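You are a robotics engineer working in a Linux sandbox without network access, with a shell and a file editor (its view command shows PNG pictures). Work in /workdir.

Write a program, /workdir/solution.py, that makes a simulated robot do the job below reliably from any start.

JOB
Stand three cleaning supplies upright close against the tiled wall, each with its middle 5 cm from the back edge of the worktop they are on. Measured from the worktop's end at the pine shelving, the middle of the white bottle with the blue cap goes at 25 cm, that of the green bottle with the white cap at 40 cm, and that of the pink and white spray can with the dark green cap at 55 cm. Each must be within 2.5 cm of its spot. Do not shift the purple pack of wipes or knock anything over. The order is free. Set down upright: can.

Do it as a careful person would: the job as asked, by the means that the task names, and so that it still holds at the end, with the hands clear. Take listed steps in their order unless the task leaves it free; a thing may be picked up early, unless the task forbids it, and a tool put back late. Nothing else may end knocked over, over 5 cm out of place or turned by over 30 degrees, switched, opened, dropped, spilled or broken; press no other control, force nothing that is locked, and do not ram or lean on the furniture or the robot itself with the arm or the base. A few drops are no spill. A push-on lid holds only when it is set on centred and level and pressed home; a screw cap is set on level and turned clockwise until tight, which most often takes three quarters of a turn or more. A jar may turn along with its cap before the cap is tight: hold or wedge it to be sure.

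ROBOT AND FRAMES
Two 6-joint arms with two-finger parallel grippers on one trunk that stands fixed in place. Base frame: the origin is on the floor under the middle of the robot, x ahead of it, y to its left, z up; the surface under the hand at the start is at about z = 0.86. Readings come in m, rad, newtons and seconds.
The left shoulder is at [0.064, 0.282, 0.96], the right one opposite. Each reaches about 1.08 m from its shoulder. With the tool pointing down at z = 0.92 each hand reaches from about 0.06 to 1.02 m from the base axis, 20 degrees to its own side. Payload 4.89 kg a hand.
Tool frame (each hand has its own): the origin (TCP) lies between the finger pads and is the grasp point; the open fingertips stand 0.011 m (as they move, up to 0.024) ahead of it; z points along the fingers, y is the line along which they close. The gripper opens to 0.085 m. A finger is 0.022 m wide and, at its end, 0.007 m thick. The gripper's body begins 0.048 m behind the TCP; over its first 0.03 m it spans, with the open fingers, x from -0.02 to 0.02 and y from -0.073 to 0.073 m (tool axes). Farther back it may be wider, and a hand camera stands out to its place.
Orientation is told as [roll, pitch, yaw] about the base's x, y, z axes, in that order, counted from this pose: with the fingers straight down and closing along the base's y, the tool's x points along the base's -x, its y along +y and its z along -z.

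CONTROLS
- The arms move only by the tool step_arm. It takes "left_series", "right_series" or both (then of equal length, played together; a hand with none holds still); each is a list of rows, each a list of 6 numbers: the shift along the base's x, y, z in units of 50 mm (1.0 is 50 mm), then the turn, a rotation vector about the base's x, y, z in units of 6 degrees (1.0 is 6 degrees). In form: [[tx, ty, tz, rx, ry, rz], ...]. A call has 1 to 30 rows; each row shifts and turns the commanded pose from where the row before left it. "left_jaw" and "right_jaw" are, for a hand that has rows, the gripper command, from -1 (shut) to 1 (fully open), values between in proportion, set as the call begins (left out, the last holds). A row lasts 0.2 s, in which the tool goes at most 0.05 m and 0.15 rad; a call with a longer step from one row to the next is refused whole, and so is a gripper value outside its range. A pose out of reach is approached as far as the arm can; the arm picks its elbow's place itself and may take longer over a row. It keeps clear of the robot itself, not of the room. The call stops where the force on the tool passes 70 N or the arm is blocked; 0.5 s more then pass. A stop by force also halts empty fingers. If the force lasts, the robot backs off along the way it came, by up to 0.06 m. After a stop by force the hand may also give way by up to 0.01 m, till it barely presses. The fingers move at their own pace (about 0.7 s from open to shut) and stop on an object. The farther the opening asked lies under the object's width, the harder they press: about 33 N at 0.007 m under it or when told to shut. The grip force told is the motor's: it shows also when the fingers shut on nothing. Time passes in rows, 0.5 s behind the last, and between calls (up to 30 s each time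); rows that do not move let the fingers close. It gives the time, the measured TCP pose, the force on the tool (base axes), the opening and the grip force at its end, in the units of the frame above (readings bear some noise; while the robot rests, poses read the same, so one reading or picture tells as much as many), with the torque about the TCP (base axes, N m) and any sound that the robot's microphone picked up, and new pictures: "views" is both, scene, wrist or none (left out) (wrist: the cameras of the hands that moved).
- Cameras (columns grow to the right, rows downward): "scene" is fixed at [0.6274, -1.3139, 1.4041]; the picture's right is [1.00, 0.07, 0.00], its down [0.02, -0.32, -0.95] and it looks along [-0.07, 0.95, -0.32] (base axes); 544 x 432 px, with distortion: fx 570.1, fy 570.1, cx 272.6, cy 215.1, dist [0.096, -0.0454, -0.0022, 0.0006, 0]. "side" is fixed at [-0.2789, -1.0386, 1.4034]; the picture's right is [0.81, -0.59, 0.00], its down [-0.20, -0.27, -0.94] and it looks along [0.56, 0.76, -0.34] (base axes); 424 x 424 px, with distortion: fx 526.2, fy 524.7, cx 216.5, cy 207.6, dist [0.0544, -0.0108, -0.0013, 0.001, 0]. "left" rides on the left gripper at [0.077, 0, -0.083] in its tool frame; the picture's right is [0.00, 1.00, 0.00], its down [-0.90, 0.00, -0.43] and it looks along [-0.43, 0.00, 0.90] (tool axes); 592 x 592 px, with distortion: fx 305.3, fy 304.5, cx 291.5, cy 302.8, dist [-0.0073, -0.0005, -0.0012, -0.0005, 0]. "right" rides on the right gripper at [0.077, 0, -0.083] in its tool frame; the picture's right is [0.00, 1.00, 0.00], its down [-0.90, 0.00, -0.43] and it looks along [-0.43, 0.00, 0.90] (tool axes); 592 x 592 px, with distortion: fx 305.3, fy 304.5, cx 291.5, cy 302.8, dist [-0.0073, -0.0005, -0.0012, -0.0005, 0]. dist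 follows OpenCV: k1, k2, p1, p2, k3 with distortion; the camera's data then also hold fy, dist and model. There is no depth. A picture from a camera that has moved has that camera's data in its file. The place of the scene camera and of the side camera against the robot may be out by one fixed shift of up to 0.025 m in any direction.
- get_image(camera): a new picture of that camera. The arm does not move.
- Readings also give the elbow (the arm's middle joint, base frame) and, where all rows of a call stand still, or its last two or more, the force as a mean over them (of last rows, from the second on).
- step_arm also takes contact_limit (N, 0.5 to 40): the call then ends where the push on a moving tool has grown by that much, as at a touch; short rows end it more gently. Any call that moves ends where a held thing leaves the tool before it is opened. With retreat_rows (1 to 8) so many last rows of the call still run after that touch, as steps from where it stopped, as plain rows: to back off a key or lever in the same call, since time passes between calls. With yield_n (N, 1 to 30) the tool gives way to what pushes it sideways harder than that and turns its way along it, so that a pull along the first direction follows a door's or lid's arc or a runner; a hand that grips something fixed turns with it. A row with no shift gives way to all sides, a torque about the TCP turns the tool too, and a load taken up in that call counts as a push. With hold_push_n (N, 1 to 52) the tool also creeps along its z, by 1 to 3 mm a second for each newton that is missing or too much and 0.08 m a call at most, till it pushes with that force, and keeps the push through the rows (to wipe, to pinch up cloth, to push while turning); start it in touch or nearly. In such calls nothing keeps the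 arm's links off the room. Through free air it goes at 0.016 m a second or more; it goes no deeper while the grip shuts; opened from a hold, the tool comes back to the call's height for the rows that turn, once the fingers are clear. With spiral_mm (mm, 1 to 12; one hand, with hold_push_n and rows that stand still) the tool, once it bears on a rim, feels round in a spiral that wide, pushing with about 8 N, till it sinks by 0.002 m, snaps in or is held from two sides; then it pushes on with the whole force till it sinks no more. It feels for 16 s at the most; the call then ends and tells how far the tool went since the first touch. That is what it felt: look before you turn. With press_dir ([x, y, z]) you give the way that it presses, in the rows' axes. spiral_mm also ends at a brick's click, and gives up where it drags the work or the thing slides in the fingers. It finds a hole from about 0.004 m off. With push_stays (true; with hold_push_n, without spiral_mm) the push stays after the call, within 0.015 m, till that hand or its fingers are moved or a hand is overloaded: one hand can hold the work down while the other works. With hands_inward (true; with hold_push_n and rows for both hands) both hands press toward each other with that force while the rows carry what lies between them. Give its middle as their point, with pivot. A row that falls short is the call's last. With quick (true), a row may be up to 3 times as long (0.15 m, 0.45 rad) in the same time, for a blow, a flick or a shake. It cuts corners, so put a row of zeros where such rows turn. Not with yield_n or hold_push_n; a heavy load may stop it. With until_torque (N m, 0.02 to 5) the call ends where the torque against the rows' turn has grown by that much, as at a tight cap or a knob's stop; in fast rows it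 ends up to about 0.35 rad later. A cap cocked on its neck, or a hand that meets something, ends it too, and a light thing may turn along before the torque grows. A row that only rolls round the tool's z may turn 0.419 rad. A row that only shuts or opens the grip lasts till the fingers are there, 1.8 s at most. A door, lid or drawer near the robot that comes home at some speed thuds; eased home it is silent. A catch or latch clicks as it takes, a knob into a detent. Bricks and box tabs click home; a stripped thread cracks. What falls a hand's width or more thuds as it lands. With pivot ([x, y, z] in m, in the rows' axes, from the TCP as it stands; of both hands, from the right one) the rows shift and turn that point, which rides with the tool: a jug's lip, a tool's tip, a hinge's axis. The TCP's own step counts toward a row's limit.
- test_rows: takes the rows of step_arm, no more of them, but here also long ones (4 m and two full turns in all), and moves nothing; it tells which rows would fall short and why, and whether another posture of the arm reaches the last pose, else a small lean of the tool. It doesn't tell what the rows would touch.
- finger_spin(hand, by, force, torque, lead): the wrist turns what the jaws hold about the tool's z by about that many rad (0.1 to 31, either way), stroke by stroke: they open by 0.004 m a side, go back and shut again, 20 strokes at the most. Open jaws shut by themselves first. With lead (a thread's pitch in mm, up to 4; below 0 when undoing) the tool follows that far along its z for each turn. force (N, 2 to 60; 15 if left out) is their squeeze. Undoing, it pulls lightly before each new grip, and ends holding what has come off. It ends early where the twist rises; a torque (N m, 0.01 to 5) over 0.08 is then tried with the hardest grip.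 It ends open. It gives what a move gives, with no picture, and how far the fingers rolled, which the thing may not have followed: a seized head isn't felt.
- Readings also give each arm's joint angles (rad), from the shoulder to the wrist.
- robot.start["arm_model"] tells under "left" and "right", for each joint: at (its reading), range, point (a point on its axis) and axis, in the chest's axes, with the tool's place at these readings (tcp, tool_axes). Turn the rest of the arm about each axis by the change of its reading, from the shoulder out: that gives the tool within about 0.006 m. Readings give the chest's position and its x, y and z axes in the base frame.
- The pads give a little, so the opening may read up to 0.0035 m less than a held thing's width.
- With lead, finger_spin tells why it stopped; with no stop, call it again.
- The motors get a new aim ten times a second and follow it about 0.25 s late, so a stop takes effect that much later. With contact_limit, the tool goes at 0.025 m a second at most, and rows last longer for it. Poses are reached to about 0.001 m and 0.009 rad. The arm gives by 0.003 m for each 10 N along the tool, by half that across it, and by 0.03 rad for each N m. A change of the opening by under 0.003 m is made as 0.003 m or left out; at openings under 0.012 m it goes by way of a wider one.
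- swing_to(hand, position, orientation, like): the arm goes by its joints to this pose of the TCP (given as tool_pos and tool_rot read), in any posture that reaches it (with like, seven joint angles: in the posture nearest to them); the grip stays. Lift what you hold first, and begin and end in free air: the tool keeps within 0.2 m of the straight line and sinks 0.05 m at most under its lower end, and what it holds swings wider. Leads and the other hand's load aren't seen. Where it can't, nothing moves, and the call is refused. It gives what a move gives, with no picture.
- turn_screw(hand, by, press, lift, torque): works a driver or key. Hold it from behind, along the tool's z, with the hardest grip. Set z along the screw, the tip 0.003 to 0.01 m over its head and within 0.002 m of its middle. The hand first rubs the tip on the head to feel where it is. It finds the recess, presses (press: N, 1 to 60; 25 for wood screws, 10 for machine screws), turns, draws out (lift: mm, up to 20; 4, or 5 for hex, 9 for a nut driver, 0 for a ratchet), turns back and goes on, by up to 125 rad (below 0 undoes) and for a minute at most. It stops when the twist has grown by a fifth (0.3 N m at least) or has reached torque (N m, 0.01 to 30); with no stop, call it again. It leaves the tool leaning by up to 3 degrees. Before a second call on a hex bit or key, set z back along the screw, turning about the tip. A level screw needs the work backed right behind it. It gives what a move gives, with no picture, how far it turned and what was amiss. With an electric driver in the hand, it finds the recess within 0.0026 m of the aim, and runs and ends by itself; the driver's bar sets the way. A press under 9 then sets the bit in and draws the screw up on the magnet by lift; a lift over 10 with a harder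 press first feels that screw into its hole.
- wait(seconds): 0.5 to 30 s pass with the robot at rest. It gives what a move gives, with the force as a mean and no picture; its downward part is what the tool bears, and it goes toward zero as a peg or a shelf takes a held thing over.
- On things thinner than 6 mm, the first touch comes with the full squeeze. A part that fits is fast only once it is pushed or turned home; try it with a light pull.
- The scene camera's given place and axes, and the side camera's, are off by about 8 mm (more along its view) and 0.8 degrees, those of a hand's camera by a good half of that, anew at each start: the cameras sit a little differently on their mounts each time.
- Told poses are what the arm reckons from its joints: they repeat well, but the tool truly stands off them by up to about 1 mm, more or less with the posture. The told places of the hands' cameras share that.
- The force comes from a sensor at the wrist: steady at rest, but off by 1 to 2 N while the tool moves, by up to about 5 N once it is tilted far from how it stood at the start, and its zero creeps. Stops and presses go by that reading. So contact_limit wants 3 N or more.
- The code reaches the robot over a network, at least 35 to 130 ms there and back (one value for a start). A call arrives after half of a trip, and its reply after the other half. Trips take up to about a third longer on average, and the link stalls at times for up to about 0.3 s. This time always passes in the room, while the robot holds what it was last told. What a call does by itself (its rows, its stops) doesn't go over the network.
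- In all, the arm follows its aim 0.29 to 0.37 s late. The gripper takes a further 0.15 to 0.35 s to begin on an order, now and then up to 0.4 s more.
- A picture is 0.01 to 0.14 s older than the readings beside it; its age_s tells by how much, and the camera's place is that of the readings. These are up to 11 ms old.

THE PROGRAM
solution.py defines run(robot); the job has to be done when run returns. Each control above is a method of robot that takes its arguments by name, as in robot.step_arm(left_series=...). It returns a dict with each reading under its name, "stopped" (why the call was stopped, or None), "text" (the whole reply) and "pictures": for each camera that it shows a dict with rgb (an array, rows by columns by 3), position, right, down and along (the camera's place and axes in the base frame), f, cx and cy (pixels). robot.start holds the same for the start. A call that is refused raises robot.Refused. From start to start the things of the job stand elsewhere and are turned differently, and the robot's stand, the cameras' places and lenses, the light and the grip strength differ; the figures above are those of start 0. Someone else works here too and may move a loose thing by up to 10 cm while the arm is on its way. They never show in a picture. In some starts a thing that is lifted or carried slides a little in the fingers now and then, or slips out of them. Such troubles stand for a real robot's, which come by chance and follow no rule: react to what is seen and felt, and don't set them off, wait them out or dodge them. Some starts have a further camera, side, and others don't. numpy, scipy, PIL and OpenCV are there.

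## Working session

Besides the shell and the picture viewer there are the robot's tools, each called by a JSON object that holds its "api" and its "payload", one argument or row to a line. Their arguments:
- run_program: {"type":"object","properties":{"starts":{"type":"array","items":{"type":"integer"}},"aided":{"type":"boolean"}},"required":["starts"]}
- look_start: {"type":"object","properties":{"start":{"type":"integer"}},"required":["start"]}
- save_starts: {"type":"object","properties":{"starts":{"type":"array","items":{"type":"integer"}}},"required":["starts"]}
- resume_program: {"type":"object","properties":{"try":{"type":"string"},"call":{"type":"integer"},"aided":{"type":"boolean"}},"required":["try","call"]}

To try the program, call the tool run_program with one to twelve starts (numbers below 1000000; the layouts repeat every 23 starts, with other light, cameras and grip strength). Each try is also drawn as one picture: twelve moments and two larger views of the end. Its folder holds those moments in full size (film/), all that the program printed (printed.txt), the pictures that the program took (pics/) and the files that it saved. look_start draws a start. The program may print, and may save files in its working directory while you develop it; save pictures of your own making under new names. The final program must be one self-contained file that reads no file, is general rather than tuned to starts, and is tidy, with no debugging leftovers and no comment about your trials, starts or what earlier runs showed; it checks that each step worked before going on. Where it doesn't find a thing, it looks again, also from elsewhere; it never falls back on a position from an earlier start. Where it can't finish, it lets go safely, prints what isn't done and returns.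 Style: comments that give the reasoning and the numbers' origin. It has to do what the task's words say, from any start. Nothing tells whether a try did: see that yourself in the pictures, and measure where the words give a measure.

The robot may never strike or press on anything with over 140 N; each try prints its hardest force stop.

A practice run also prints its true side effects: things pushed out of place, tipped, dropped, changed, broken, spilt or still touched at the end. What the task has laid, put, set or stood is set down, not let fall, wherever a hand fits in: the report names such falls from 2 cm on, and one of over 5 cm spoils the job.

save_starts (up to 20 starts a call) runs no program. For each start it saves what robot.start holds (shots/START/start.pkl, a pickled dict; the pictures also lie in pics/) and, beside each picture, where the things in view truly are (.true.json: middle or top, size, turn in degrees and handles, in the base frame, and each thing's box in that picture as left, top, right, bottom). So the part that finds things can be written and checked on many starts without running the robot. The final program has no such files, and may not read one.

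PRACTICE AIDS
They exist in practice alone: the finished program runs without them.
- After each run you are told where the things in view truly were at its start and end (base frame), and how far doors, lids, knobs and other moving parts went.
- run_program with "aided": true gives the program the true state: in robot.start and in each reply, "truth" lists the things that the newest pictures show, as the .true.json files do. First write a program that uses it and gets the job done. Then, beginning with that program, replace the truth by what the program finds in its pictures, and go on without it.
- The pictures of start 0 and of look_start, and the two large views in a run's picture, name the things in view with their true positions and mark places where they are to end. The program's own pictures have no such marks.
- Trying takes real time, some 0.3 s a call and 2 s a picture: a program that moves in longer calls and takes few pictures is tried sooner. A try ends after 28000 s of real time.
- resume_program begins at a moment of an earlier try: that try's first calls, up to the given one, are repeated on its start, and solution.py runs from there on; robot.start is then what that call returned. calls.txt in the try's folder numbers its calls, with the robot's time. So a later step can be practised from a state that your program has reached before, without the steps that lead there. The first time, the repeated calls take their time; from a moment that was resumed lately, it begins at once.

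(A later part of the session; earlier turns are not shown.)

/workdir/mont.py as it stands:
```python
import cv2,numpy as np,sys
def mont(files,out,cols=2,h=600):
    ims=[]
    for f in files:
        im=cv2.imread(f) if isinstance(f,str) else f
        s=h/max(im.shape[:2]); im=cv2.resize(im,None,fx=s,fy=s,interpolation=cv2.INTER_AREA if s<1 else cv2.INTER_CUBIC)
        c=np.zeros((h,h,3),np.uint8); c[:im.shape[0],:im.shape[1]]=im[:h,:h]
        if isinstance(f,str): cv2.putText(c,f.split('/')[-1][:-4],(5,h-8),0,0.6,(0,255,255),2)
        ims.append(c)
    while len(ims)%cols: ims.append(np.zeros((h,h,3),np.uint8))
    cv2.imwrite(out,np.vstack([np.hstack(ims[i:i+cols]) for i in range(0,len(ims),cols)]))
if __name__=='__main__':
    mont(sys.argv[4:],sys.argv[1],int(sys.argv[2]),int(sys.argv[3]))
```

{"api": "run_program", "payload": {
  "starts": [460000,460024,460048,460072,460096,460120,460144,460168,460192,460216,460240,460264]
}}

```text
start 460000: the program ran to its end; ended at 274 s after 118 calls; force stops 0; side effects: none; picture: runs/042_start460000/film.png
truly, at the start (base frame, m): cream cleaner middle [0.537, 0.163, 0.963], turned 0.0 degrees; kitchen unit worktop top [0.591, -0.253, 0.86], turned -90.0 degrees; washing-up liquid middle [0.321, 0.037, 0.972], turned 0.0 degrees; air freshener can middle [0.447, -0.073, 0.957], turned 23.0 degrees; pack of floor wipes middle [0.311, -0.351, 0.886], turned 109.0 degrees; cream cleaner flip lid middle [0.537, 0.163, 1.07], turned to -0.0 degrees (shut 0.0, open 150.0); lid middle [0.447, -0.073, 1.05], turned 23.0 degrees; sponge middle [0.53, -0.22, 0.876]; wooden scrubbing brush middle [0.54, 0.23, 0.907], turned 0.0 degrees; nail brush middle [0.615, -0.03, 0.877], turned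 88.0 degrees; steel scourer middle [0.64, -0.28, 0.877]; spray arm middle [0.545, -0.02, 0.868], turned 84.0 degrees; water mister button middle [0.734, 0.321, 0.981], slid to -0.0 (shut 0.0, open 0.004); water mister cap middle [0.734, 0.321, 0.978], turned -70.0 degrees; vinegar mister cap middle [0.703, 0.37, 0.978], turned -70.0 degrees; towel roll middle [0.616, 0.48, 1.051]
truly, at the end (base frame, m): cream cleaner middle [0.938, 0.143, 0.963], turned 30.0 degrees; kitchen unit worktop top [0.591, -0.253, 0.86], turned -90.0 degrees; washing-up liquid middle [0.938, -0.007, 0.972], turned -3.0 degrees; air freshener can middle [0.937, -0.158, 0.957], turned -7.0 degrees; pack of floor wipes middle [0.311, -0.351, 0.886], turned 109.0 degrees; sesame jar middle [0.582, 0.518, 1.544], turned -90.0 degrees; sign slider middle [0.592, 0.523, 1.278], slid to 0.0 (shut 0.0, open 0.058); dishwasher sign middle [0.621, 0.528, 1.278], turned 0.0 degrees; sesame jar lid middle [0.582, 0.518, 1.683], turned to -0.0 degrees (shut 0.0, open 150.0)
truly, parts that move: cream cleaner flip lid turns from 0 (shut) to 150 (open) degrees: -0 at the start, -0 to -0 on the way, -0 at the end; water mister button slides from 0 (shut) to 4 (open) mm: -0 at the start, -0 to -0 on the way, -0 at the end; sign slider slides from 0 (shut) to 58 (open) mm: 0 at the start, 0 to 0 on the way, 0 at the end; vinegar mister button slides from 0 (shut) to 4 (open) mm: -0 at the start, -0 to -0 on the way, -0 at the end; soap mister button slides from 0 (shut) to 4 (open) mm: -0 at the start, -0 to -0 on the way, -0 at the end; sesame jar lid turns from 0 (shut) to 150 (open) degrees: -0 at the start, -0 to -0 on the way, -0 at the end
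Done: the white bottle stands 3 mm from its spot.
Done: the green bottle stands 2 mm from its spot.
Done: the spray can stands 1 mm from its spot.

start 460024: the program ran to its end; ended at 280 s after 122 calls; force stops 0; side effects: none; picture: runs/042_start460024/film.png
truly, at the start (base frame, m): cream cleaner middle [0.572, 0.302, 0.963], turned 0.0 degrees; kitchen unit worktop top [0.591, -0.253, 0.86], turned -90.0 degrees; washing-up liquid middle [0.391, 0.182, 0.972], turned 0.0 degrees; air freshener can middle [0.42, -0.262, 0.957], turned -47.0 degrees; pack of floor wipes middle [0.246, -0.441, 0.886], turned 92.0 degrees; cream cleaner flip lid middle [0.572, 0.302, 1.07], turned to -0.0 degrees (shut 0.0, open 150.0); lid middle [0.42, -0.262, 1.05], turned -47.0 degrees; wooden scrubbing brush middle [0.54, 0.23, 0.907], turned 0.0 degrees; water mister button middle [0.734, 0.321, 0.981], slid to -0.0 (shut 0.0, open 0.004); water mister cap middle [0.734, 0.321, 0.978], turned -70.0 degrees; towel roll middle [0.616, 0.48, 1.051]; sponge middle [0.53, -0.22, 0.876]; soap mister cap middle [0.75, 0.378, 0.978], turned -70.0 degrees; water mister middle [0.734, 0.321, 0.915], turned -70.0 degrees; vinegar mister middle [0.703, 0.37, 0.915], turned -70.0 degrees; spray arm middle [0.545, -0.02, 0.868], turned 84.0 degrees
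truly, at the end (base frame, m): cream cleaner middle [0.935, 0.145, 0.963], turned 23.0 degrees; kitchen unit worktop top [0.591, -0.253, 0.86], turned -90.0 degrees; washing-up liquid middle [0.938, -0.005, 0.972], turned 1.0 degrees; air freshener can middle [0.936, -0.156, 0.957], turned -37.0 degrees; pack of floor wipes middle [0.246, -0.441, 0.886], turned 92.0 degrees; sesame jar middle [0.582, 0.518, 1.544], turned -90.0 degrees; sign slider middle [0.592, 0.523, 1.278], slid to 0.0 (shut 0.0, open 0.058); dishwasher sign middle [0.621, 0.528, 1.278], turned 0.0 degrees
truly, parts that move: cream cleaner flip lid turns from 0 (shut) to 150 (open) degrees: -0 at the start, -0 to -0 on the way, -0 at the end; water mister button slides from 0 (shut) to 4 (open) mm: -0 at the start, -0 to -0 on the way, -0 at the end; sign slider slides from 0 (shut) to 58 (open) mm: 0 at the start, 0 to 0 on the way, 0 at the end; vinegar mister button slides from 0 (shut) to 4 (open) mm: -0 at the start, -0 to -0 on the way, -0 at the end; soap mister button slides from 0 (shut) to 4 (open) mm: -0 at the start, -0 to -0 on the way, -0 at the end; sesame jar lid turns from 0 (shut) to 150 (open) degrees: -0 at the start, -0 to -0 on the way, -0 at the end
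Done: the white bottle stands 4 mm from its spot.
Done: the green bottle stands 3 mm from its spot.
Done: the spray can stands 4 mm from its spot.

start 460048: the program ran to its end; ended at 393 s after 171 calls; force stops 0; side effects: none; picture: runs/042_start460048/film.png
truly, at the start (base frame, m): cream cleaner middle [0.241, 0.177, 0.963], turned 0.0 degrees; kitchen unit worktop top [0.591, -0.253, 0.86], turned -90.0 degrees; washing-up liquid middle [0.459, 0.005, 0.972], turned 0.0 degrees; air freshener can middle [0.428, 0.12, 0.957], turned 26.0 degrees; pack of floor wipes middle [0.279, -0.126, 0.886], turned -98.0 degrees; lid middle [0.428, 0.12, 1.05], turned 26.0 degrees; towel roll middle [0.616, 0.48, 1.051]; wooden scrubbing brush middle [0.54, 0.23, 0.907], turned 0.0 degrees; cream cleaner flip lid middle [0.241, 0.177, 1.07], turned to -0.0 degrees (shut 0.0, open 150.0); vinegar mister button middle [0.703, 0.37, 0.981], slid to -0.0 (shut 0.0, open 0.004); vinegar mister cap middle [0.703, 0.37, 0.978], turned -70.0 degrees; sponge middle [0.53, -0.22, 0.876]; water mister button middle [0.734, 0.321, 0.981], slid to -0.0 (shut 0.0, open 0.004); water mister cap middle [0.734, 0.321, 0.978], turned -70.0 degrees; sign slider middle [0.592, 0.523, 1.278], slid to 0.0 (shut 0.0, open 0.058); steel scourer middle [0.64, -0.28, 0.877]
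truly, at the end (base frame, m): cream cleaner middle [0.937, 0.144, 0.963], turned -152.0 degrees; kitchen unit worktop top [0.591, -0.253, 0.86], turned -90.0 degrees; washing-up liquid middle [0.937, -0.006, 0.972], turned -1.0 degrees; air freshener can middle [0.933, -0.154, 0.957], turned -22.0 degrees; pack of floor wipes middle [0.279, -0.126, 0.886], turned -98.0 degrees; sesame jar middle [0.582, 0.518, 1.544], turned -90.0 degrees; sesame jar clip middle [0.515, 0.518, 1.65], turned to -0.0 degrees (shut 0.0, open 80.0); sign slider middle [0.592, 0.523, 1.278], slid to 0.0 (shut 0.0, open 0.058); dishwasher sign middle [0.621, 0.528, 1.278], turned 0.0 degrees; semolina jar middle [0.562, 0.648, 1.539], turned -92.0 degrees; sesame jar lid middle [0.582, 0.518, 1.683], turned to -0.0 degrees (shut 0.0, open 150.0)
truly, parts that move: cream cleaner flip lid turns from 0 (shut) to 150 (open) degrees: -0 at the start, -0 to -0 on the way, -0 at the end; vinegar mister button slides from 0 (shut) to 4 (open) mm: -0 at the start, -0 to -0 on the way, -0 at the end; water mister button slides from 0 (shut) to 4 (open) mm: -0 at the start, -0 to -0 on the way, -0 at the end; sign slider slides from 0 (shut) to 58 (open) mm: 0 at the start, 0 to 0 on the way, 0 at the end; soap mister button slides from 0 (shut) to 4 (open) mm: -0 at the start, -0 to -0 on the way, -0 at the end; sesame jar clip turns from 0 (shut) to 80 (open) degrees: -0 at the start, -0 to -0 on the way, -0 at the end; sesame jar lid turns from 0 (shut) to 150 (open) degrees: -0 at the start, -0 to -0 on the way, -0 at the end; top kitchen unit drawer slides from 0 (shut) to 655 (open) mm: 0 at the start, 0 to 0 on the way, 0 at the end
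Done: the white bottle stands 3 mm from its spot.
Done: the green bottle stands 2 mm from its spot.
Done: the spray can stands 5 mm from its spot.

start 460072: the program ran to its end; ended at 351 s after 152 calls; force stops 0; side effects: none; picture: runs/042_start460072/film.png
truly, at the start (base frame, m): cream cleaner middle [0.118, 0.122, 0.82], turned -20.0 degrees; kitchen unit worktop top [0.591, -0.203, 0.86], turned -90.0 degrees; washing-up liquid middle [0.397, 0.0, 0.972], turned 0.0 degrees; air freshener can middle [0.383, 0.151, 0.957], turned -107.0 degrees; pack of floor wipes middle [0.338, -0.381, 0.886], turned 48.0 degrees; lid middle [0.383, 0.151, 1.05], turned -107.0 degrees; wooden scrubbing brush middle [0.54, 0.28, 0.907], turned 0.0 degrees; towel roll middle [0.616, 0.53, 1.051]; vinegar mister button middle [0.703, 0.42, 0.981], slid to -0.0 (shut 0.0, open 0.004); vinegar mister cap middle [0.703, 0.42, 0.978], turned -70.0 degrees; sponge middle [0.53, -0.17, 0.876]; water mister button middle [0.734, 0.371, 0.981], slid to -0.0 (shut 0.0, open 0.004); water mister cap middle [0.734, 0.371, 0.978], turned -70.0 degrees; steel scourer middle [0.64, -0.23, 0.877]; vinegar bowl middle [0.55, -0.34, 0.894], turned 0.0 degrees; soap mister button middle [0.75, 0.428, 0.981], slid to -0.0 (shut 0.0, open 0.004)
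truly, at the end (base frame, m): cream cleaner middle [0.936, 0.197, 0.963], turned 130.0 degrees; kitchen unit worktop top [0.591, -0.203, 0.86], turned -90.0 degrees; washing-up liquid middle [0.936, 0.046, 0.972], turned 3.0 degrees; air freshener can middle [0.936, -0.104, 0.957], turned -147.0 degrees; pack of floor wipes middle [0.338, -0.381, 0.886], turned 48.0 degrees
truly, parts that move: vinegar mister button slides from 0 (shut) to 4 (open) mm: -0 at the start, -0 to -0 on the way, -0 at the end; water mister button slides from 0 (shut) to 4 (open) mm: -0 at the start, -0 to -0 on the way, -0 at the end; soap mister button slides from 0 (shut) to 4 (open) mm: -0 at the start, -0 to -0 on the way, -0 at the end; cream cleaner flip lid turns from 0 (shut) to 150 (open) degrees: 0 at the start, 0 to 0 on the way, -0 at the end; top kitchen unit drawer slides from 0 (shut) to 655 (open) mm: 0 at the start, 0 to 0 on the way, 0 at the end
Done: the white bottle stands 5 mm from its spot.
Done: the green bottle stands 4 mm from its spot.
Done: the spray can stands 4 mm from its spot.

start 460096: the program ran to its end; ended at 287 s after 120 calls; force stops 0; side effects: none; picture: runs/042_start460096/film.png
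truly, at the start (base frame, m): cream cleaner middle [0.475, -0.131, 0.963], turned 0.0 degrees; kitchen unit worktop top [0.641, -0.303, 0.86], turned -90.0 degrees; washing-up liquid middle [0.366, -0.042, 0.972], turned 0.0 degrees; air freshener can middle [0.373, -0.497, 0.957], turned 117.0 degrees; pack of floor wipes middle [0.326, -0.735, 0.886], turned 163.0 degrees; cream cleaner flip lid middle [0.475, -0.131, 1.07], turned to -0.0 degrees (shut 0.0, open 150.0); lid middle [0.373, -0.497, 1.05], turned 117.0 degrees; sponge middle [0.58, -0.27, 0.876]; wooden scrubbing brush middle [0.59, 0.18, 0.907], turned 0.0 degrees; vinegar bowl middle [0.6, -0.44, 0.894], turned 0.0 degrees; spray arm middle [0.595, -0.07, 0.868], turned 84.0 degrees; steel scourer middle [0.69, -0.33, 0.877]; nail brush middle [0.665, -0.08, 0.877], turned 88.0 degrees; vinegar mister cap middle [0.753, 0.32, 0.978], turned -70.0 degrees; towel roll middle [0.666, 0.43, 1.051]; mug middle [0.59, -0.61, 0.907], turned 150.0 degrees
truly, at the end (base frame, m): cream cleaner middle [0.986, 0.094, 0.963], turned 29.0 degrees; kitchen unit worktop top [0.641, -0.303, 0.86], turned -90.0 degrees; washing-up liquid middle [0.988, -0.056, 0.972], turned -1.0 degrees; air freshener can middle [0.987, -0.205, 0.957], turned -172.0 degrees; pack of floor wipes middle [0.326, -0.735, 0.886], turned 163.0 degrees; sign slider middle [0.642, 0.473, 1.278], slid to 0.0 (shut 0.0, open 0.058)
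truly, parts that move: cream cleaner flip lid turns from 0 (shut) to 150 (open) degrees: -0 at the start, -0 to -0 on the way, -0 at the end; sign slider slides from 0 (shut) to 58 (open) mm: 0 at the start, 0 to 0 on the way, 0 at the end; water mister button slides from 0 (shut) to 4 (open) mm: -0 at the start, -0 to -0 on the way, -0 at the end; vinegar mister button slides from 0 (shut) to 4 (open) mm: -0 at the start, -0 to -0 on the way, -0 at the end; soap mister button slides from 0 (shut) to 4 (open) mm: -0 at the start, -0 to -0 on the way, -0 at the end; top kitchen unit drawer slides from 0 (shut) to 655 (open) mm: 0 at the start, 0 to 0 on the way, 0 at the end; second kitchen unit drawer slides from 0 (shut) to 655 (open) mm: 0 at the start, 0 to 0 on the way, 0 at the end
Done: the white bottle stands 5 mm from its spot.
Done: the green bottle stands 1 mm from its spot.
Done: the spray can stands 2 mm from its spot.

start 460120: the program ran to its end; ended at 290 s after 127 calls; force stops 0; side effects: none; picture: runs/042_start460120/film.png
truly, at the start (base frame, m): cream cleaner middle [0.463, 0.246, 0.963], turned 0.0 degrees; kitchen unit worktop top [0.591, -0.203, 0.86], turned -90.0 degrees; washing-up liquid middle [0.293, 0.178, 0.972], turned 0.0 degrees; air freshener can middle [0.228, -0.119, 0.957], turned 71.0 degrees; pack of floor wipes middle [0.337, -0.414, 0.886], turned -171.0 degrees; cream cleaner flip lid middle [0.463, 0.246, 1.07], turned to -0.0 degrees (shut 0.0, open 150.0); wooden scrubbing brush middle [0.54, 0.28, 0.907], turned 0.0 degrees; towel roll middle [0.616, 0.53, 1.051]; vinegar mister button middle [0.703, 0.42, 0.981], slid to -0.0 (shut 0.0, open 0.004); vinegar mister cap middle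 [0.703, 0.42, 0.978], turned -70.0 degrees; water mister button middle [0.734, 0.371, 0.981], slid to -0.0 (shut 0.0, open 0.004); water mister cap middle [0.734, 0.371, 0.978], turned -70.0 degrees; sponge middle [0.53, -0.17, 0.876]; soap mister button middle [0.75, 0.428, 0.981], slid to -0.0 (shut 0.0, open 0.004); sign slider middle [0.592, 0.573, 1.278], slid to 0.0 (shut 0.0, open 0.058); lid middle [0.228, -0.119, 1.05], turned 71.0 degrees
truly, at the end (base frame, m): cream cleaner middle [0.936, 0.193, 0.963], turned 2.0 degrees; kitchen unit worktop top [0.591, -0.203, 0.86], turned -90.0 degrees; washing-up liquid middle [0.937, 0.044, 0.973], turned -180.0 degrees; air freshener can middle [0.937, -0.106, 0.957], turned 61.0 degrees; pack of floor wipes middle [0.337, -0.414, 0.886], turned -171.0 degrees; sesame jar middle [0.582, 0.568, 1.544], turned -90.0 degrees; sign slider middle [0.592, 0.573, 1.278], slid to 0.0 (shut 0.0, open 0.058)
truly, parts that move: cream cleaner flip lid turns from 0 (shut) to 150 (open) degrees: -0 at the start, -0 to -0 on the way, -0 at the end; vinegar mister button slides from 0 (shut) to 4 (open) mm: -0 at the start, -0 to -0 on the way, -0 at the end; water mister button slides from 0 (shut) to 4 (open) mm: -0 at the start, -0 to -0 on the way, -0 at the end; soap mister button slides from 0 (shut) to 4 (open) mm: -0 at the start, -0 to -0 on the way, -0 at the end; sign slider slides from 0 (shut) to 58 (open) mm: 0 at the start, 0 to 0 on the way, 0 at the end; top kitchen unit drawer slides from 0 (shut) to 655 (open) mm: 0 at the start, 0 to 0 on the way, 0 at the end; second kitchen unit drawer slides from 0 (shut) to 655 (open) mm: 0 at the start, 0 to 0 on the way, 0 at the end
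Done: the white bottle stands 4 mm from its spot.
Done: the green bottle stands 4 mm from its spot.
Done: the spray can stands 3 mm from its spot.

start 460144: the program ran to its end; ended at 459 s after 195 calls; force stops 0; side effects: none; picture: runs/042_start460144/film.png
truly, at the start (base frame, m): cream cleaner middle [0.277, 0.185, 0.963], turned 0.0 degrees; kitchen unit worktop top [0.591, -0.253, 0.86], turned -90.0 degrees; washing-up liquid middle [0.554, 0.154, 0.972], turned 0.0 degrees; air freshener can middle [0.424, -0.192, 0.957], turned -64.0 degrees; pack of floor wipes middle [0.332, -0.516, 0.886], turned -168.0 degrees; cream cleaner flip lid middle [0.277, 0.185, 1.07], turned to -0.0 degrees (shut 0.0, open 150.0); lid middle [0.424, -0.192, 1.05], turned -64.0 degrees; sponge middle [0.53, -0.22, 0.876]; spray arm middle [0.545, -0.02, 0.868], turned 84.0 degrees; wooden scrubbing brush middle [0.54, 0.23, 0.907], turned 0.0 degrees; nail brush middle [0.615, -0.03, 0.877], turned 88.0 degrees; steel scourer middle [0.64, -0.28, 0.877]; vinegar bowl middle [0.55, -0.39, 0.894], turned 0.0 degrees; towel roll middle [0.616, 0.48, 1.051]; sign slider middle [0.592, 0.523, 1.278], slid to 0.0 (shut 0.0, open 0.058)
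truly, at the end (base frame, m): cream cleaner middle [0.938, 0.143, 0.963], turned -152.0 degrees; kitchen unit worktop top [0.591, -0.253, 0.86], turned -90.0 degrees; washing-up liquid middle [0.938, -0.008, 0.973], turned -1.0 degrees; air freshener can middle [0.936, -0.156, 0.957], turned -76.0 degrees; pack of floor wipes middle [0.332, -0.516, 0.886], turned -168.0 degrees; sesame jar middle [0.582, 0.518, 1.544], turned -90.0 degrees; sign slider middle [0.592, 0.523, 1.278], slid to 0.0 (shut 0.0, open 0.058); dishwasher sign middle [0.621, 0.528, 1.278], turned 0.0 degrees; semolina jar middle [0.562, 0.648, 1.539], turned -92.0 degrees; sesame jar lid middle [0.582, 0.518, 1.683], turned to -0.0 degrees (shut 0.0, open 150.0)
truly, parts that move: cream cleaner flip lid turns from 0 (shut) to 150 (open) degrees: -0 at the start, -0 to -0 on the way, -0 at the end; sign slider slides from 0 (shut) to 58 (open) mm: 0 at the start, 0 to 0 on the way, 0 at the end; water mister button slides from 0 (shut) to 4 (open) mm: -0 at the start, -0 to -0 on the way, -0 at the end; vinegar mister button slides from 0 (shut) to 4 (open) mm: -0 at the start, -0 to -0 on the way, -0 at the end; soap mister button slides from 0 (shut) to 4 (open) mm: -0 at the start, -0 to -0 on the way, -0 at the end; sesame jar lid turns from 0 (shut) to 150 (open) degrees: -0 at the start, -0 to -0 on the way, -0 at the end
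Done: the white bottle stands 1 mm from its spot.
Done: the green bottle stands 2 mm from its spot.
Done: the spray can stands 1 mm from its spot.

start 460168: the program ran to its end; ended at 526 s after 221 calls; force stops 0; side effects: none; picture: runs/042_start460168/film.png
truly, at the start (base frame, m): cream cleaner middle [0.38, 0.051, 0.963], turned 0.0 degrees; kitchen unit worktop top [0.591, -0.253, 0.86], turned -90.0 degrees; washing-up liquid middle [0.281, -0.1, 0.972], turned 0.0 degrees; air freshener can middle [0.418, -0.12, 0.957], turned 79.0 degrees; pack of floor wipes middle [0.299, -0.434, 0.886], turned 20.0 degrees; cream cleaner flip lid middle [0.38, 0.051, 1.07], turned to -0.0 degrees (shut 0.0, open 150.0); lid middle [0.418, -0.12, 1.05], turned 79.0 degrees; wooden scrubbing brush middle [0.54, 0.23, 0.907], turned 0.0 degrees; vinegar bowl middle [0.55, -0.39, 0.894], turned 0.0 degrees; steel scourer middle [0.64, -0.28, 0.877]; towel roll middle [0.616, 0.48, 1.051]; sponge middle [0.53, -0.22, 0.876]; vinegar mister cap middle [0.703, 0.37, 0.978], turned -70.0 degrees; water mister button middle [0.734, 0.321, 0.981], slid to -0.0 (shut 0.0, open 0.004); water mister cap middle [0.734, 0.321, 0.978], turned -70.0 degrees; water jug middle [0.78, -0.39, 0.965], turned -160.0 degrees
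truly, at the end (base frame, m): cream cleaner middle [0.939, 0.144, 0.963], turned 29.0 degrees; kitchen unit worktop top [0.591, -0.253, 0.86], turned -90.0 degrees; washing-up liquid middle [0.938, -0.006, 0.972], turned -180.0 degrees; air freshener can middle [0.938, -0.157, 0.957], turned 45.0 degrees; pack of floor wipes middle [0.299, -0.434, 0.886], turned 20.0 degrees; sesame jar middle [0.582, 0.518, 1.544], turned -90.0 degrees; sign slider middle [0.592, 0.523, 1.278], slid to 0.0 (shut 0.0, open 0.058); dishwasher sign middle [0.621, 0.528, 1.278], turned 0.0 degrees; sesame jar lid middle [0.582, 0.518, 1.683], turned to -0.0 degrees (shut 0.0, open 150.0)
truly, parts that move: cream cleaner flip lid turns from 0 (shut) to 150 (open) degrees: -0 at the start, -0 to -0 on the way, -0 at the end; water mister button slides from 0 (shut) to 4 (open) mm: -0 at the start, -0 to -0 on the way, -0 at the end; sign slider slides from 0 (shut) to 58 (open) mm: 0 at the start, 0 to 0 on the way, 0 at the end; vinegar mister button slides from 0 (shut) to 4 (open) mm: -0 at the start, -0 to -0 on the way, -0 at the end; soap mister button slides from 0 (shut) to 4 (open) mm: -0 at the start, -0 to -0 on the way, -0 at the end; sesame jar lid turns from 0 (shut) to 150 (open) degrees: -0 at the start, -0 to -0 on the way, -0 at the end; top kitchen unit drawer slides from 0 (shut) to 655 (open) mm: 0 at the start, 0 to 0 on the way, 0 at the end; second kitchen unit drawer slides from 0 (shut) to 655 (open) mm: 0 at the start, 0 to 0 on the way, 0 at the end
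The green bottle needs another try: it slipped out of the fingers.
The white bottle needs another try: it slipped out of the fingers.
Done: the white bottle stands 2 mm from its spot.
Done: the green bottle stands 2 mm from its spot.
Done: the spray can stands 1 mm from its spot.

start 460192: the program ran to its end; ended at 304 s after 124 calls; force stops 0; side effects: none; picture: runs/042_start460192/film.png
truly, at the start (base frame, m): cream cleaner middle [0.299, 0.132, 0.963], turned 0.0 degrees; kitchen unit worktop top [0.641, -0.303, 0.86], turned -90.0 degrees; washing-up liquid middle [0.275, -0.101, 0.972], turned 0.0 degrees; air freshener can middle [0.456, -0.501, 0.957], turned -52.0 degrees; pack of floor wipes middle [0.34, -0.675, 0.886], turned -10.0 degrees; cream cleaner flip lid middle [0.299, 0.132, 1.07], turned to -0.0 degrees (shut 0.0, open 150.0); lid middle [0.456, -0.501, 1.05], turned -52.0 degrees; sponge middle [0.58, -0.27, 0.876]; vinegar bowl middle [0.6, -0.44, 0.894], turned 0.0 degrees; steel scourer middle [0.69, -0.33, 0.877]; wooden scrubbing brush middle [0.59, 0.18, 0.907], turned 0.0 degrees; spray arm middle [0.595, -0.07, 0.868], turned 84.0 degrees; nail brush middle [0.665, -0.08, 0.877], turned 88.0 degrees; mug middle [0.59, -0.61, 0.907], turned 150.0 degrees; towel roll middle [0.666, 0.43, 1.051]; sign slider middle [0.642, 0.473, 1.278], slid to 0.0 (shut 0.0, open 0.058)
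truly, at the end (base frame, m): cream cleaner middle [0.989, 0.097, 0.963], turned 20.0 degrees; kitchen unit worktop top [0.641, -0.303, 0.86], turned -90.0 degrees; washing-up liquid middle [0.992, -0.054, 0.973], turned 10.0 degrees; air freshener can middle [0.991, -0.203, 0.957], turned -1.0 degrees; pack of floor wipes middle [0.34, -0.675, 0.886], turned -10.0 degrees; sesame jar middle [0.632, 0.468, 1.544], turned -90.0 degrees; sign slider middle [0.642, 0.473, 1.278], slid to 0.0 (shut 0.0, open 0.058)
truly, parts that move: cream cleaner flip lid turns from 0 (shut) to 150 (open) degrees: -0 at the start, -0 to -0 on the way, -0 at the end; sign slider slides from 0 (shut) to 58 (open) mm: 0 at the start, 0 to 0 on the way, 0 at the end; water mister button slides from 0 (shut) to 4 (open) mm: -0 at the start, -0 to -0 on the way, -0 at the end; vinegar mister button slides from 0 (shut) to 4 (open) mm: -0 at the start, -0 to -0 on the way, -0 at the end; soap mister button slides from 0 (shut) to 4 (open) mm: -0 at the start, -0 to -0 on the way, -0 at the end; top kitchen unit drawer slides from 0 (shut) to 655 (open) mm: 0 at the start, 0 to 0 on the way, 0 at the end
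Done: the white bottle stands 3 mm from its spot.
Done: the green bottle stands 1 mm from its spot.
Done: the spray can stands 1 mm from its spot.

start 460216: the program ran to its end; ended at 437 s after 174 calls; force stops 0; side effects: none; picture: runs/042_start460216/film.png
truly, at the start (base frame, m): cream cleaner middle [0.318, 0.048, 0.963], turned 0.0 degrees; kitchen unit worktop top [0.641, -0.303, 0.86], turned -90.0 degrees; washing-up liquid middle [0.853, -0.149, 0.885], turned 150.0 degrees; air freshener can middle [0.442, -0.351, 0.957], turned -45.0 degrees; pack of floor wipes middle [0.354, -0.67, 0.886], turned 89.0 degrees; lid middle [0.442, -0.351, 1.05], turned -45.0 degrees; wooden scrubbing brush middle [0.59, 0.18, 0.907], turned 0.0 degrees; vinegar bowl middle [0.6, -0.44, 0.894], turned 0.0 degrees; sponge middle [0.58, -0.27, 0.876]; cream cleaner flip lid middle [0.318, 0.048, 1.07], turned to -0.0 degrees (shut 0.0, open 150.0); steel scourer middle [0.69, -0.33, 0.877]; towel roll middle [0.666, 0.43, 1.051]; water mister button middle [0.784, 0.271, 0.981], slid to -0.0 (shut 0.0, open 0.004); water mister cap middle [0.784, 0.271, 0.978], turned -70.0 degrees; water jug middle [0.83, -0.44, 0.965], turned -160.0 degrees; soap mister button middle [0.8, 0.328, 0.981], slid to -0.0 (shut 0.0, open 0.004)
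truly, at the end (base frame, m): cream cleaner middle [0.988, 0.093, 0.963], turned 33.0 degrees; kitchen unit worktop top [0.641, -0.303, 0.86], turned -90.0 degrees; washing-up liquid middle [0.989, -0.054, 0.973], turned -159.0 degrees; air freshener can middle [0.989, -0.205, 0.957], turned -15.0 degrees; pack of floor wipes middle [0.354, -0.67, 0.886], turned 89.0 degrees; sign slider middle [0.642, 0.473, 1.278], slid to 0.0 (shut 0.0, open 0.058); dishwasher sign middle [0.671, 0.478, 1.278], turned 0.0 degrees
truly, parts that move: cream cleaner flip lid turns from 0 (shut) to 150 (open) degrees: -0 at the start, -0 to -0 on the way, -0 at the end; water mister button slides from 0 (shut) to 4 (open) mm: -0 at the start, -0 to -0 on the way, -0 at the end; soap mister button slides from 0 (shut) to 4 (open) mm: -0 at the start, -0 to -0 on the way, -0 at the end; sign slider slides from 0 (shut) to 58 (open) mm: 0 at the start, 0 to 0 on the way, 0 at the end; vinegar mister button slides from 0 (shut) to 4 (open) mm: -0 at the start, -0 to -0 on the way, -0 at the end; top kitchen unit drawer slides from 0 (shut) to 655 (open) mm: 0 at the start, 0 to 0 on the way, 0 at the end; second kitchen unit drawer slides from 0 (shut) to 655 (open) mm: 0 at the start, 0 to 0 on the way, 0 at the end
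Done: the white bottle stands 2 mm from its spot.
Done: the green bottle stands 1 mm from its spot.
Done: the spray can stands 1 mm from its spot.

start 460240: the program ran to its end; ended at 289 s after 125 calls; force stops 0; side effects: none; picture: runs/042_start460240/film.png
truly, at the start (base frame, m): cream cleaner middle [0.24, 0.183, 0.963], turned 0.0 degrees; kitchen unit worktop top [0.591, -0.253, 0.86], turned -90.0 degrees; washing-up liquid middle [0.246, -0.12, 0.972], turned 0.0 degrees; air freshener can middle [0.334, -0.086, 0.957], turned -105.0 degrees; pack of floor wipes middle [0.335, -0.535, 0.886], turned -151.0 degrees; lid middle [0.334, -0.086, 1.05], turned -105.0 degrees; sponge middle [0.53, -0.22, 0.876]; wooden scrubbing brush middle [0.54, 0.23, 0.907], turned 0.0 degrees; steel scourer middle [0.64, -0.28, 0.877]; vinegar bowl middle [0.55, -0.39, 0.894], turned 0.0 degrees; water mister button middle [0.734, 0.321, 0.981], slid to -0.0 (shut 0.0, open 0.004); water mister cap middle [0.734, 0.321, 0.978], turned -70.0 degrees; cream cleaner flip lid middle [0.24, 0.183, 1.07], turned to -0.0 degrees (shut 0.0, open 150.0); nail brush middle [0.615, -0.03, 0.877], turned 88.0 degrees; spray arm middle [0.545, -0.02, 0.868], turned 84.0 degrees; vinegar mister cap middle [0.703, 0.37, 0.978], turned -70.0 degrees
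truly, at the end (base frame, m): cream cleaner middle [0.933, 0.139, 0.963], turned -150.0 degrees; kitchen unit worktop top [0.591, -0.253, 0.86], turned -90.0 degrees; washing-up liquid middle [0.937, -0.008, 0.972], turned 10.0 degrees; air freshener can middle [0.936, -0.157, 0.957], turned -135.0 degrees; pack of floor wipes middle [0.335, -0.535, 0.886], turned -151.0 degrees; sesame jar middle [0.582, 0.518, 1.544], turned -90.0 degrees; sign slider middle [0.592, 0.523, 1.278], slid to 0.0 (shut 0.0, open 0.058); dishwasher sign middle [0.621, 0.528, 1.278], turned 0.0 degrees; semolina jar middle [0.562, 0.648, 1.539], turned -92.0 degrees
truly, parts that move: water mister button slides from 0 (shut) to 4 (open) mm: -0 at the start, -0 to -0 on the way, -0 at the end; cream cleaner flip lid turns from 0 (shut) to 150 (open) degrees: -0 at the start, -0 to -0 on the way, -0 at the end; sign slider slides from 0 (shut) to 58 (open) mm: 0 at the start, 0 to 0 on the way, 0 at the end; vinegar mister button slides from 0 (shut) to 4 (open) mm: -0 at the start, -0 to -0 on the way, -0 at the end; soap mister button slides from 0 (shut) to 4 (open) mm: -0 at the start, -0 to -0 on the way, -0 at the end; top kitchen unit drawer slides from 0 (shut) to 655 (open) mm: 0 at the start, 0 to 0 on the way, 0 at the end
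Done: the white bottle stands 8 mm from its spot.
Done: the green bottle stands 2 mm from its spot.
Done: the spray can stands 2 mm from its spot.

start 460264: the program ran to its end; ended at 1091 s after 420 calls; force stops 0; side effects: spray arm tipped; scale brush tipped; scale brush was pushed out of place; spray arm was pushed out of place; spray arm is still touched; picture: runs/042_start460264/film.png
truly, at the start (base frame, m): cream cleaner middle [0.441, 0.379, 0.963], turned 0.0 degrees; kitchen unit worktop top [0.591, -0.253, 0.86], turned -90.0 degrees; washing-up liquid middle [0.452, 0.19, 0.972], turned 0.0 degrees; air freshener can middle [0.325, -0.037, 0.957], turned 12.0 degrees; pack of floor wipes middle [0.286, -0.304, 0.886], turned 7.0 degrees; cream cleaner flip lid middle [0.441, 0.379, 1.07], turned to -0.0 degrees (shut 0.0, open 150.0); wooden scrubbing brush middle [0.54, 0.23, 0.907], turned 0.0 degrees; lid middle [0.325, -0.037, 1.05], turned 12.0 degrees; sponge middle [0.53, -0.22, 0.876]; nail brush middle [0.615, -0.03, 0.877], turned 88.0 degrees; vinegar mister cap middle [0.703, 0.37, 0.978], turned -70.0 degrees; water mister button middle [0.734, 0.321, 0.981], slid to -0.0 (shut 0.0, open 0.004); water mister cap middle [0.734, 0.321, 0.978], turned -70.0 degrees; spray arm middle [0.545, -0.02, 0.868], turned 84.0 degrees; towel roll middle [0.616, 0.48, 1.051]; steel scourer middle [0.64, -0.28, 0.877]
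truly, at the end (base frame, m): cream cleaner middle [0.938, 0.145, 0.963], turned 26.0 degrees; kitchen unit worktop top [0.591, -0.253, 0.86], turned -90.0 degrees; washing-up liquid middle [0.939, -0.005, 0.973], turned 147.0 degrees; air freshener can middle [0.938, -0.155, 0.957], turned -20.0 degrees; pack of floor wipes middle [0.286, -0.304, 0.886], turned 7.0 degrees; sesame jar middle [0.582, 0.518, 1.544], turned -90.0 degrees; sign slider middle [0.592, 0.523, 1.278], slid to 0.0 (shut 0.0, open 0.058); dishwasher sign middle [0.621, 0.528, 1.278], turned 0.0 degrees; semolina jar middle [0.562, 0.648, 1.539], turned -92.0 degrees
truly, parts that move: cream cleaner flip lid turns from 0 (shut) to 150 (open) degrees: -0 at the start, -0 to -0 on the way, -0 at the end; water mister button slides from 0 (shut) to 4 (open) mm: -0 at the start, -0 to -0 on the way, -0 at the end; soap mister button slides from 0 (shut) to 4 (open) mm: -0 at the start, -0 to -0 on the way, -0 at the end; vinegar mister button slides from 0 (shut) to 4 (open) mm: -0 at the start, -0 to -0 on the way, -0 at the end; sign slider slides from 0 (shut) to 58 (open) mm: 0 at the start, 0 to 0 on the way, 0 at the end
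The green bottle needs another try: it slipped out of the fingers.
The green bottle needs another try: it is not where it was.
The green bottle needs another try: it slipped out of the fingers.
The green bottle needs another try: it slipped out of the fingers.
The green bottle needs another try: it slipped out of the fingers.
The green bottle needs another try: it slipped out of the fingers.
The white bottle needs another try: it slipped out of the fingers.
Done: the white bottle stands 2 mm from its spot.
Done: the green bottle stands 1 mm from its spot.
Done: the spray can stands 1 mm from its spot.
```

View /workdir/runs/042_start460264/film.png

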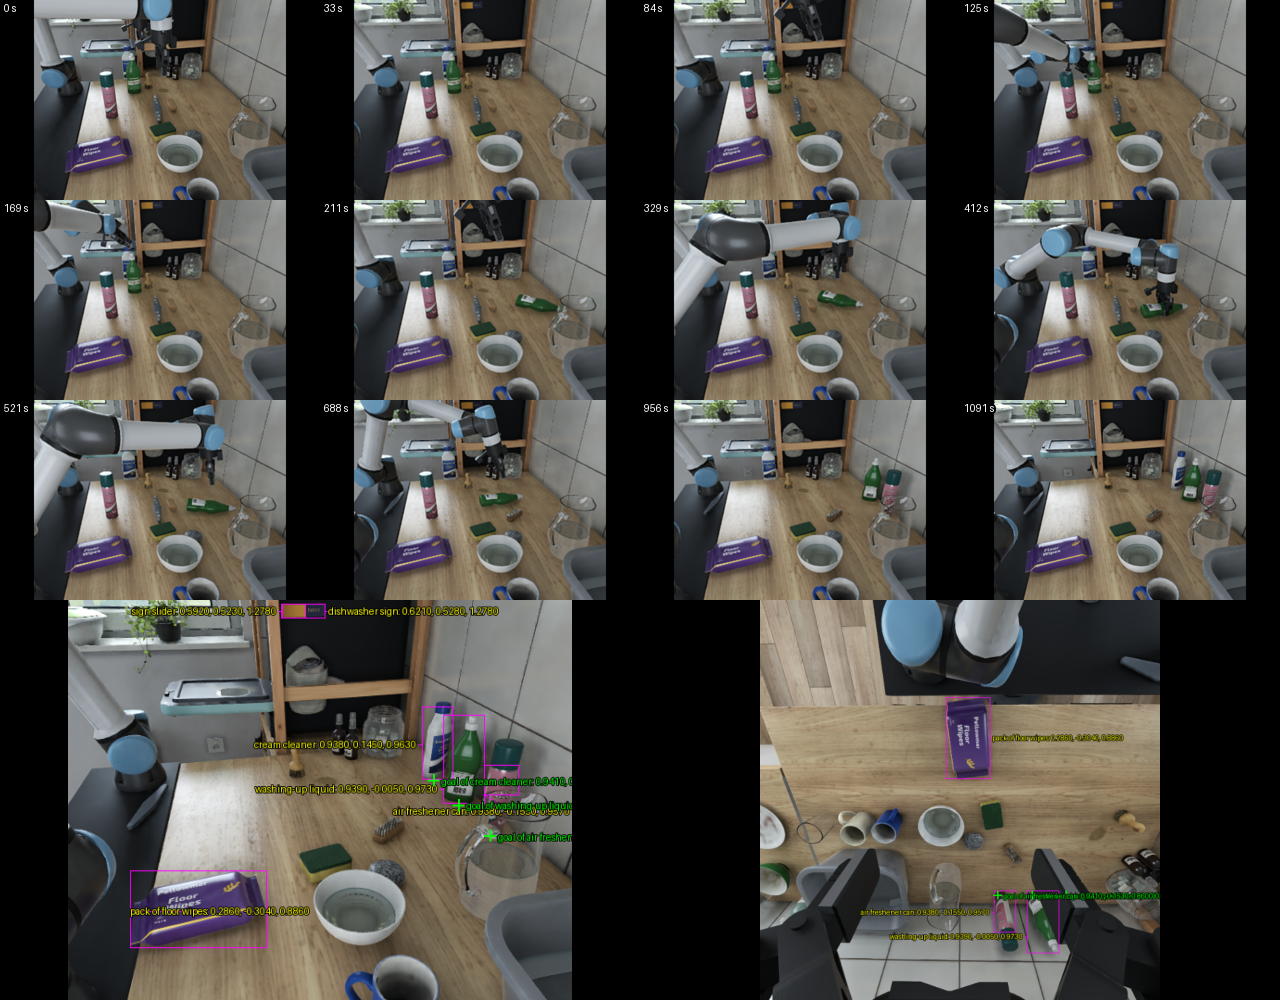

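```bash
cd /workdir; md5sum solution.py; ls runs/042_start460264 runs/042_start460264/film; ls runs/042_start460264/pics | wc -l; ls runs/042_start460264/pics | head -20; head -5 runs/042_start460264/calls.txt; cat /tmp/mont.py; cat /tmp/poses.py
```

```text
f7928902594f8572ea081aec320e8ccb  solution.py
runs/042_start460264:
calls.txt
film
film.png
pics
printed.txt
solution.py

runs/042_start460264/film:
00_0s.png
01_33s.png
02_84s.png
03_125s.png
04_169s.png
05_211s.png
06_329s.png
07_412s.png
08_521s.png
09_688s.png
10_956s.png
11_1091s.png
324
000_left.json
000_left.png
000_right.json
000_right.png
000_scene.json
000_scene.png
000_side.json
000_side.png
003_left.json
003_left.png
004_right.json
004_right.png
008_left.json
008_left.png
009_right.json
009_right.png
013_left.json
013_left.png
014_right.json
014_right.png
1 1.9 s step_arm
2 4.6 s step_arm
3 4.7 s get_image
4 4.8 s get_image
5 8.1 s step_arm
import sys
from PIL import Image, ImageDraw
d=sys.argv[1]; out=sys.argv[2]; names=sys.argv[3:]
n=len(names); c=4; r=(n+c-1)//c; s=440
M=Image.new('RGB',(c*s,r*s))
for i,nm in enumerate(names):
    im=Image.open(f'{d}/pics/{nm}.png').convert('RGB').resize((s,s))
    ImageDraw.Draw(im).text((5,5),nm,fill=(255,0,0))
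    M.paste(im,((i%c)*s,(i//c)*s))
M.save(out)
import sys; sys.path.insert(0,'/workdir')
from lidprep import *
run=sys.argv[1]; room=Room(float(sys.argv[2]),float(sys.argv[3]),0)
out=[]
for f in pics(run):
    p=json.load(open(f[:-4]+'.json'))
    class V: position=np.array(p['position']); axes=np.column_stack([p[k] for k in('right','down','along')])
    t,a=tool_of(V); l=room.local(t)
    if l[2]<.39: out.append('%s d%.2f a%.2f h%.2f t%d y%d'%(os.path.basename(f)[:-4],*l,np.degrees(np.arctan2(-a[2,0],-a[2,2])),np.degrees(np.arctan2(-a[0,1],a[1,1]))))
print(' | '.join(out))
```

```bash
cd /workdir && python3 /tmp/poses.py runs/042_start460264 0.991 0.397 | tr '|' '\n' | head -70; awk '$2>505 && $2<700' runs/042_start460264/calls.txt | awk '{printf "%s:%s:%s ", $1,$2,substr($4,1,4)}'
```

```text
025_right d0.55 a0.20 h0.28 t49 y-14 
 027_right d0.55 a0.20 h0.19 t49 y-14 
 031_right d0.55 a0.20 h0.11 t50 y-14 
 033_right d0.55 a0.20 h0.13 t50 y-14 
 055_right d0.55 a0.20 h0.27 t49 y-15 
 057_right d0.55 a0.20 h0.19 t49 y-15 
 061_right d0.55 a0.20 h0.11 t49 y-15 
 063_right d0.55 a0.20 h0.13 t49 y-15 
 084_right d0.55 a0.20 h0.28 t49 y-7 
 086_right d0.55 a0.20 h0.19 t50 y-7 
 090_right d0.55 a0.20 h0.11 t50 y-8 
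 092_right d0.55 a0.20 h0.13 t50 y-8 
 094_right d0.55 a0.20 h0.24 t50 y-8 
 097_right d0.41 a0.30 h0.24 t49 y-4 
 118_right d0.15 a0.48 h0.17 t8 y-38 
 120_right d0.15 a0.47 h0.08 t0 y-39 
 123_right d0.15 a0.47 h0.03 t0 y-38 
 125_right d0.16 a0.47 h0.05 t0 y-38 
 128_right d0.23 a0.41 h0.05 t0 y-39 
 130_right d0.23 a0.41 h0.03 t0 y-39 
 148_right d0.23 a0.41 h0.17 t6 y-39 
 150_right d0.23 a0.41 h0.08 t-24 y-39 
 168_left d0.24 a0.49 h0.17 t19 y-44 
 170_left d0.24 a0.49 h0.08 t0 y-44 
 173_left d0.24 a0.49 h0.03 t0 y-43 
 175_left d0.24 a0.49 h0.05 t0 y-43 
 177_left d0.24 a0.50 h0.05 t0 y0 
 180_left d0.24 a0.50 h0.03 t0 y0 
 196_right d0.24 a0.50 h0.17 t18 y0 
 199_right d0.24 a0.50 h0.08 t-24 y0 
 202_right d0.24 a0.50 h0.03 t-25 y0 
 204_right d0.24 a0.50 h0.05 t-25 y0 
 206_right d0.23 a0.49 h0.10 t4 y-14 
 225_right d0.21 a0.48 h0.17 t13 y-23 
 227_right d0.21 a0.48 h0.08 t-24 y-23 
 230_right d0.21 a0.48 h0.03 t-24 y-23 
 232_right d0.21 a0.48 h0.05 t-24 y-23 
 234_right d0.21 a0.47 h0.10 t5 y-30 
 253_left d0.20 a0.50 h0.17 t19 y-51 
 255_left d0.20 a0.50 h0.08 t11 y-51 
 258_left d0.20 a0.50 h0.03 t12 y-51 
 260_left d0.20 a0.50 h0.05 t11 y-51 
 262_left d0.20 a0.50 h0.08 t11 y-51 
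 264_left d0.20 a0.50 h0.22 t18 y-51 
 266_left d0.35 a0.40 h0.23 t38 y-14 
 268_left d0.35 a0.40 h0.26 t38 y-14 
 270_left d0.34 a0.40 h0.38 t38 y-14 
 289_left d0.32 a0.38 h0.17 t16 y-1 
 291_left d0.32 a0.38 h0.08 t-31 y-1 
 294_left d0.32 a0.38 h0.03 t-31 y-1 
 296_left d0.32 a0.38 h0.05 t-31 y-1 
 313_left d0.30 a0.37 h0.17 t12 y19 
 315_left d0.30 a0.37 h0.08 t-31 y19 
 318_left d0.30 a0.37 h0.03 t-31 y19 
 321_left d0.30 a0.37 h0.05 t-31 y19 
 323_left d0.27 a0.36 h0.10 t-1 y27 
 325_left d0.23 a0.35 h0.13 t28 y35 
 327_left d0.20 a0.34 h0.13 t57 y44 
 329_left d0.20 a0.34 h0.10 t57 y44 
 345_right d0.67 a0.43 h0.28 t55 y0 
 347_right d0.67 a0.43 h0.21 t56 y0 
 350_right d0.67 a0.43 h0.13 t55 y0 
 352_right d0.67 a0.43 h0.16 t55 y0 
 354_right d0.67 a0.43 h0.27 t56 y0 
 356_right d0.47 a0.49 h0.27 t55 y-15 
 358_right d0.27 a0.55 h0.27 t55 y-30 
 360_right d0.19 a0.55 h0.16 t56 y-30 
 363_right d0.06 a0.55 h0.16 t55 y-30 
 365_right d0.06 a0.55 h0.14 t56 y-30 
 380_right d0.20 a0.33 h0.28 t50 y-33 
186:507.4:step 187:509.5:step 188:521.4:step 189:521.5:get_ 190:526.4:step 191:526.5:get_ 192:529.5:step 193:531.8:step 194:531.9:get_ 195:533.4:step 196:533.5:get_ 197:536.7:step 198:536.8:get_ 199:538.9:step 200:540.8:step 201:544.1:step 202:548.8:step 203:551.5:step 204:554.8:step 205:557.9:step 206:558.0:get_ 207:558.1:get_ 208:560.8:step 209:563.3:step 210:563.4:get_ 211:563.5:get_ 212:570.9:step 213:573.0:step 214:608.2:step 215:608.3:get_ 216:613.1:step 217:613.1:get_ 218:616.2:step 219:618.5:step 220:618.5:get_ 221:620.7:step 222:620.8:get_ 223:623.0:step 224:623.1:get_ 225:625.9:step 226:625.9:get_ 227:629.5:step 228:629.5:get_ 229:631.9:step 230:632.0:get_ 231:634.6:step 232:634.7:get_ 233:637.9:step 234:639.8:step 235:641.9:step 236:645.8:step 237:648.7:step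 238:652.0:step 239:655.0:step 240:655.1:get_ 241:655.2:get_ 242:658.0:step 243:660.4:step 244:660.5:get_ 245:660.6:get_ 246:668.3:step 247:670.6:step 248:688.0:step 249:688.0:get_ 250:693.1:step 251:693.2:get_ 252:696.2:step 253:698.5:step 254:698.6:get_ 
```

```bash
cd /workdir && ls runs/042_start460264/pics | grep png | sed -n '/^25[0-9]/,/^29[0-9]/p' | tr '\n' ' '; python3 /tmp/mont.py runs/042_start460264 /tmp/m.png 253_left 258_left 262_left 264_left 266_left 268_left 270_left 289_left
```

```text
253_left.png 255_left.png 258_left.png 260_left.png 262_left.png 264_left.png 266_left.png 268_left.png 270_left.png 279_left.png 280_right.png 283_left.png 284_right.png 289_left.png 291_left.png 
```

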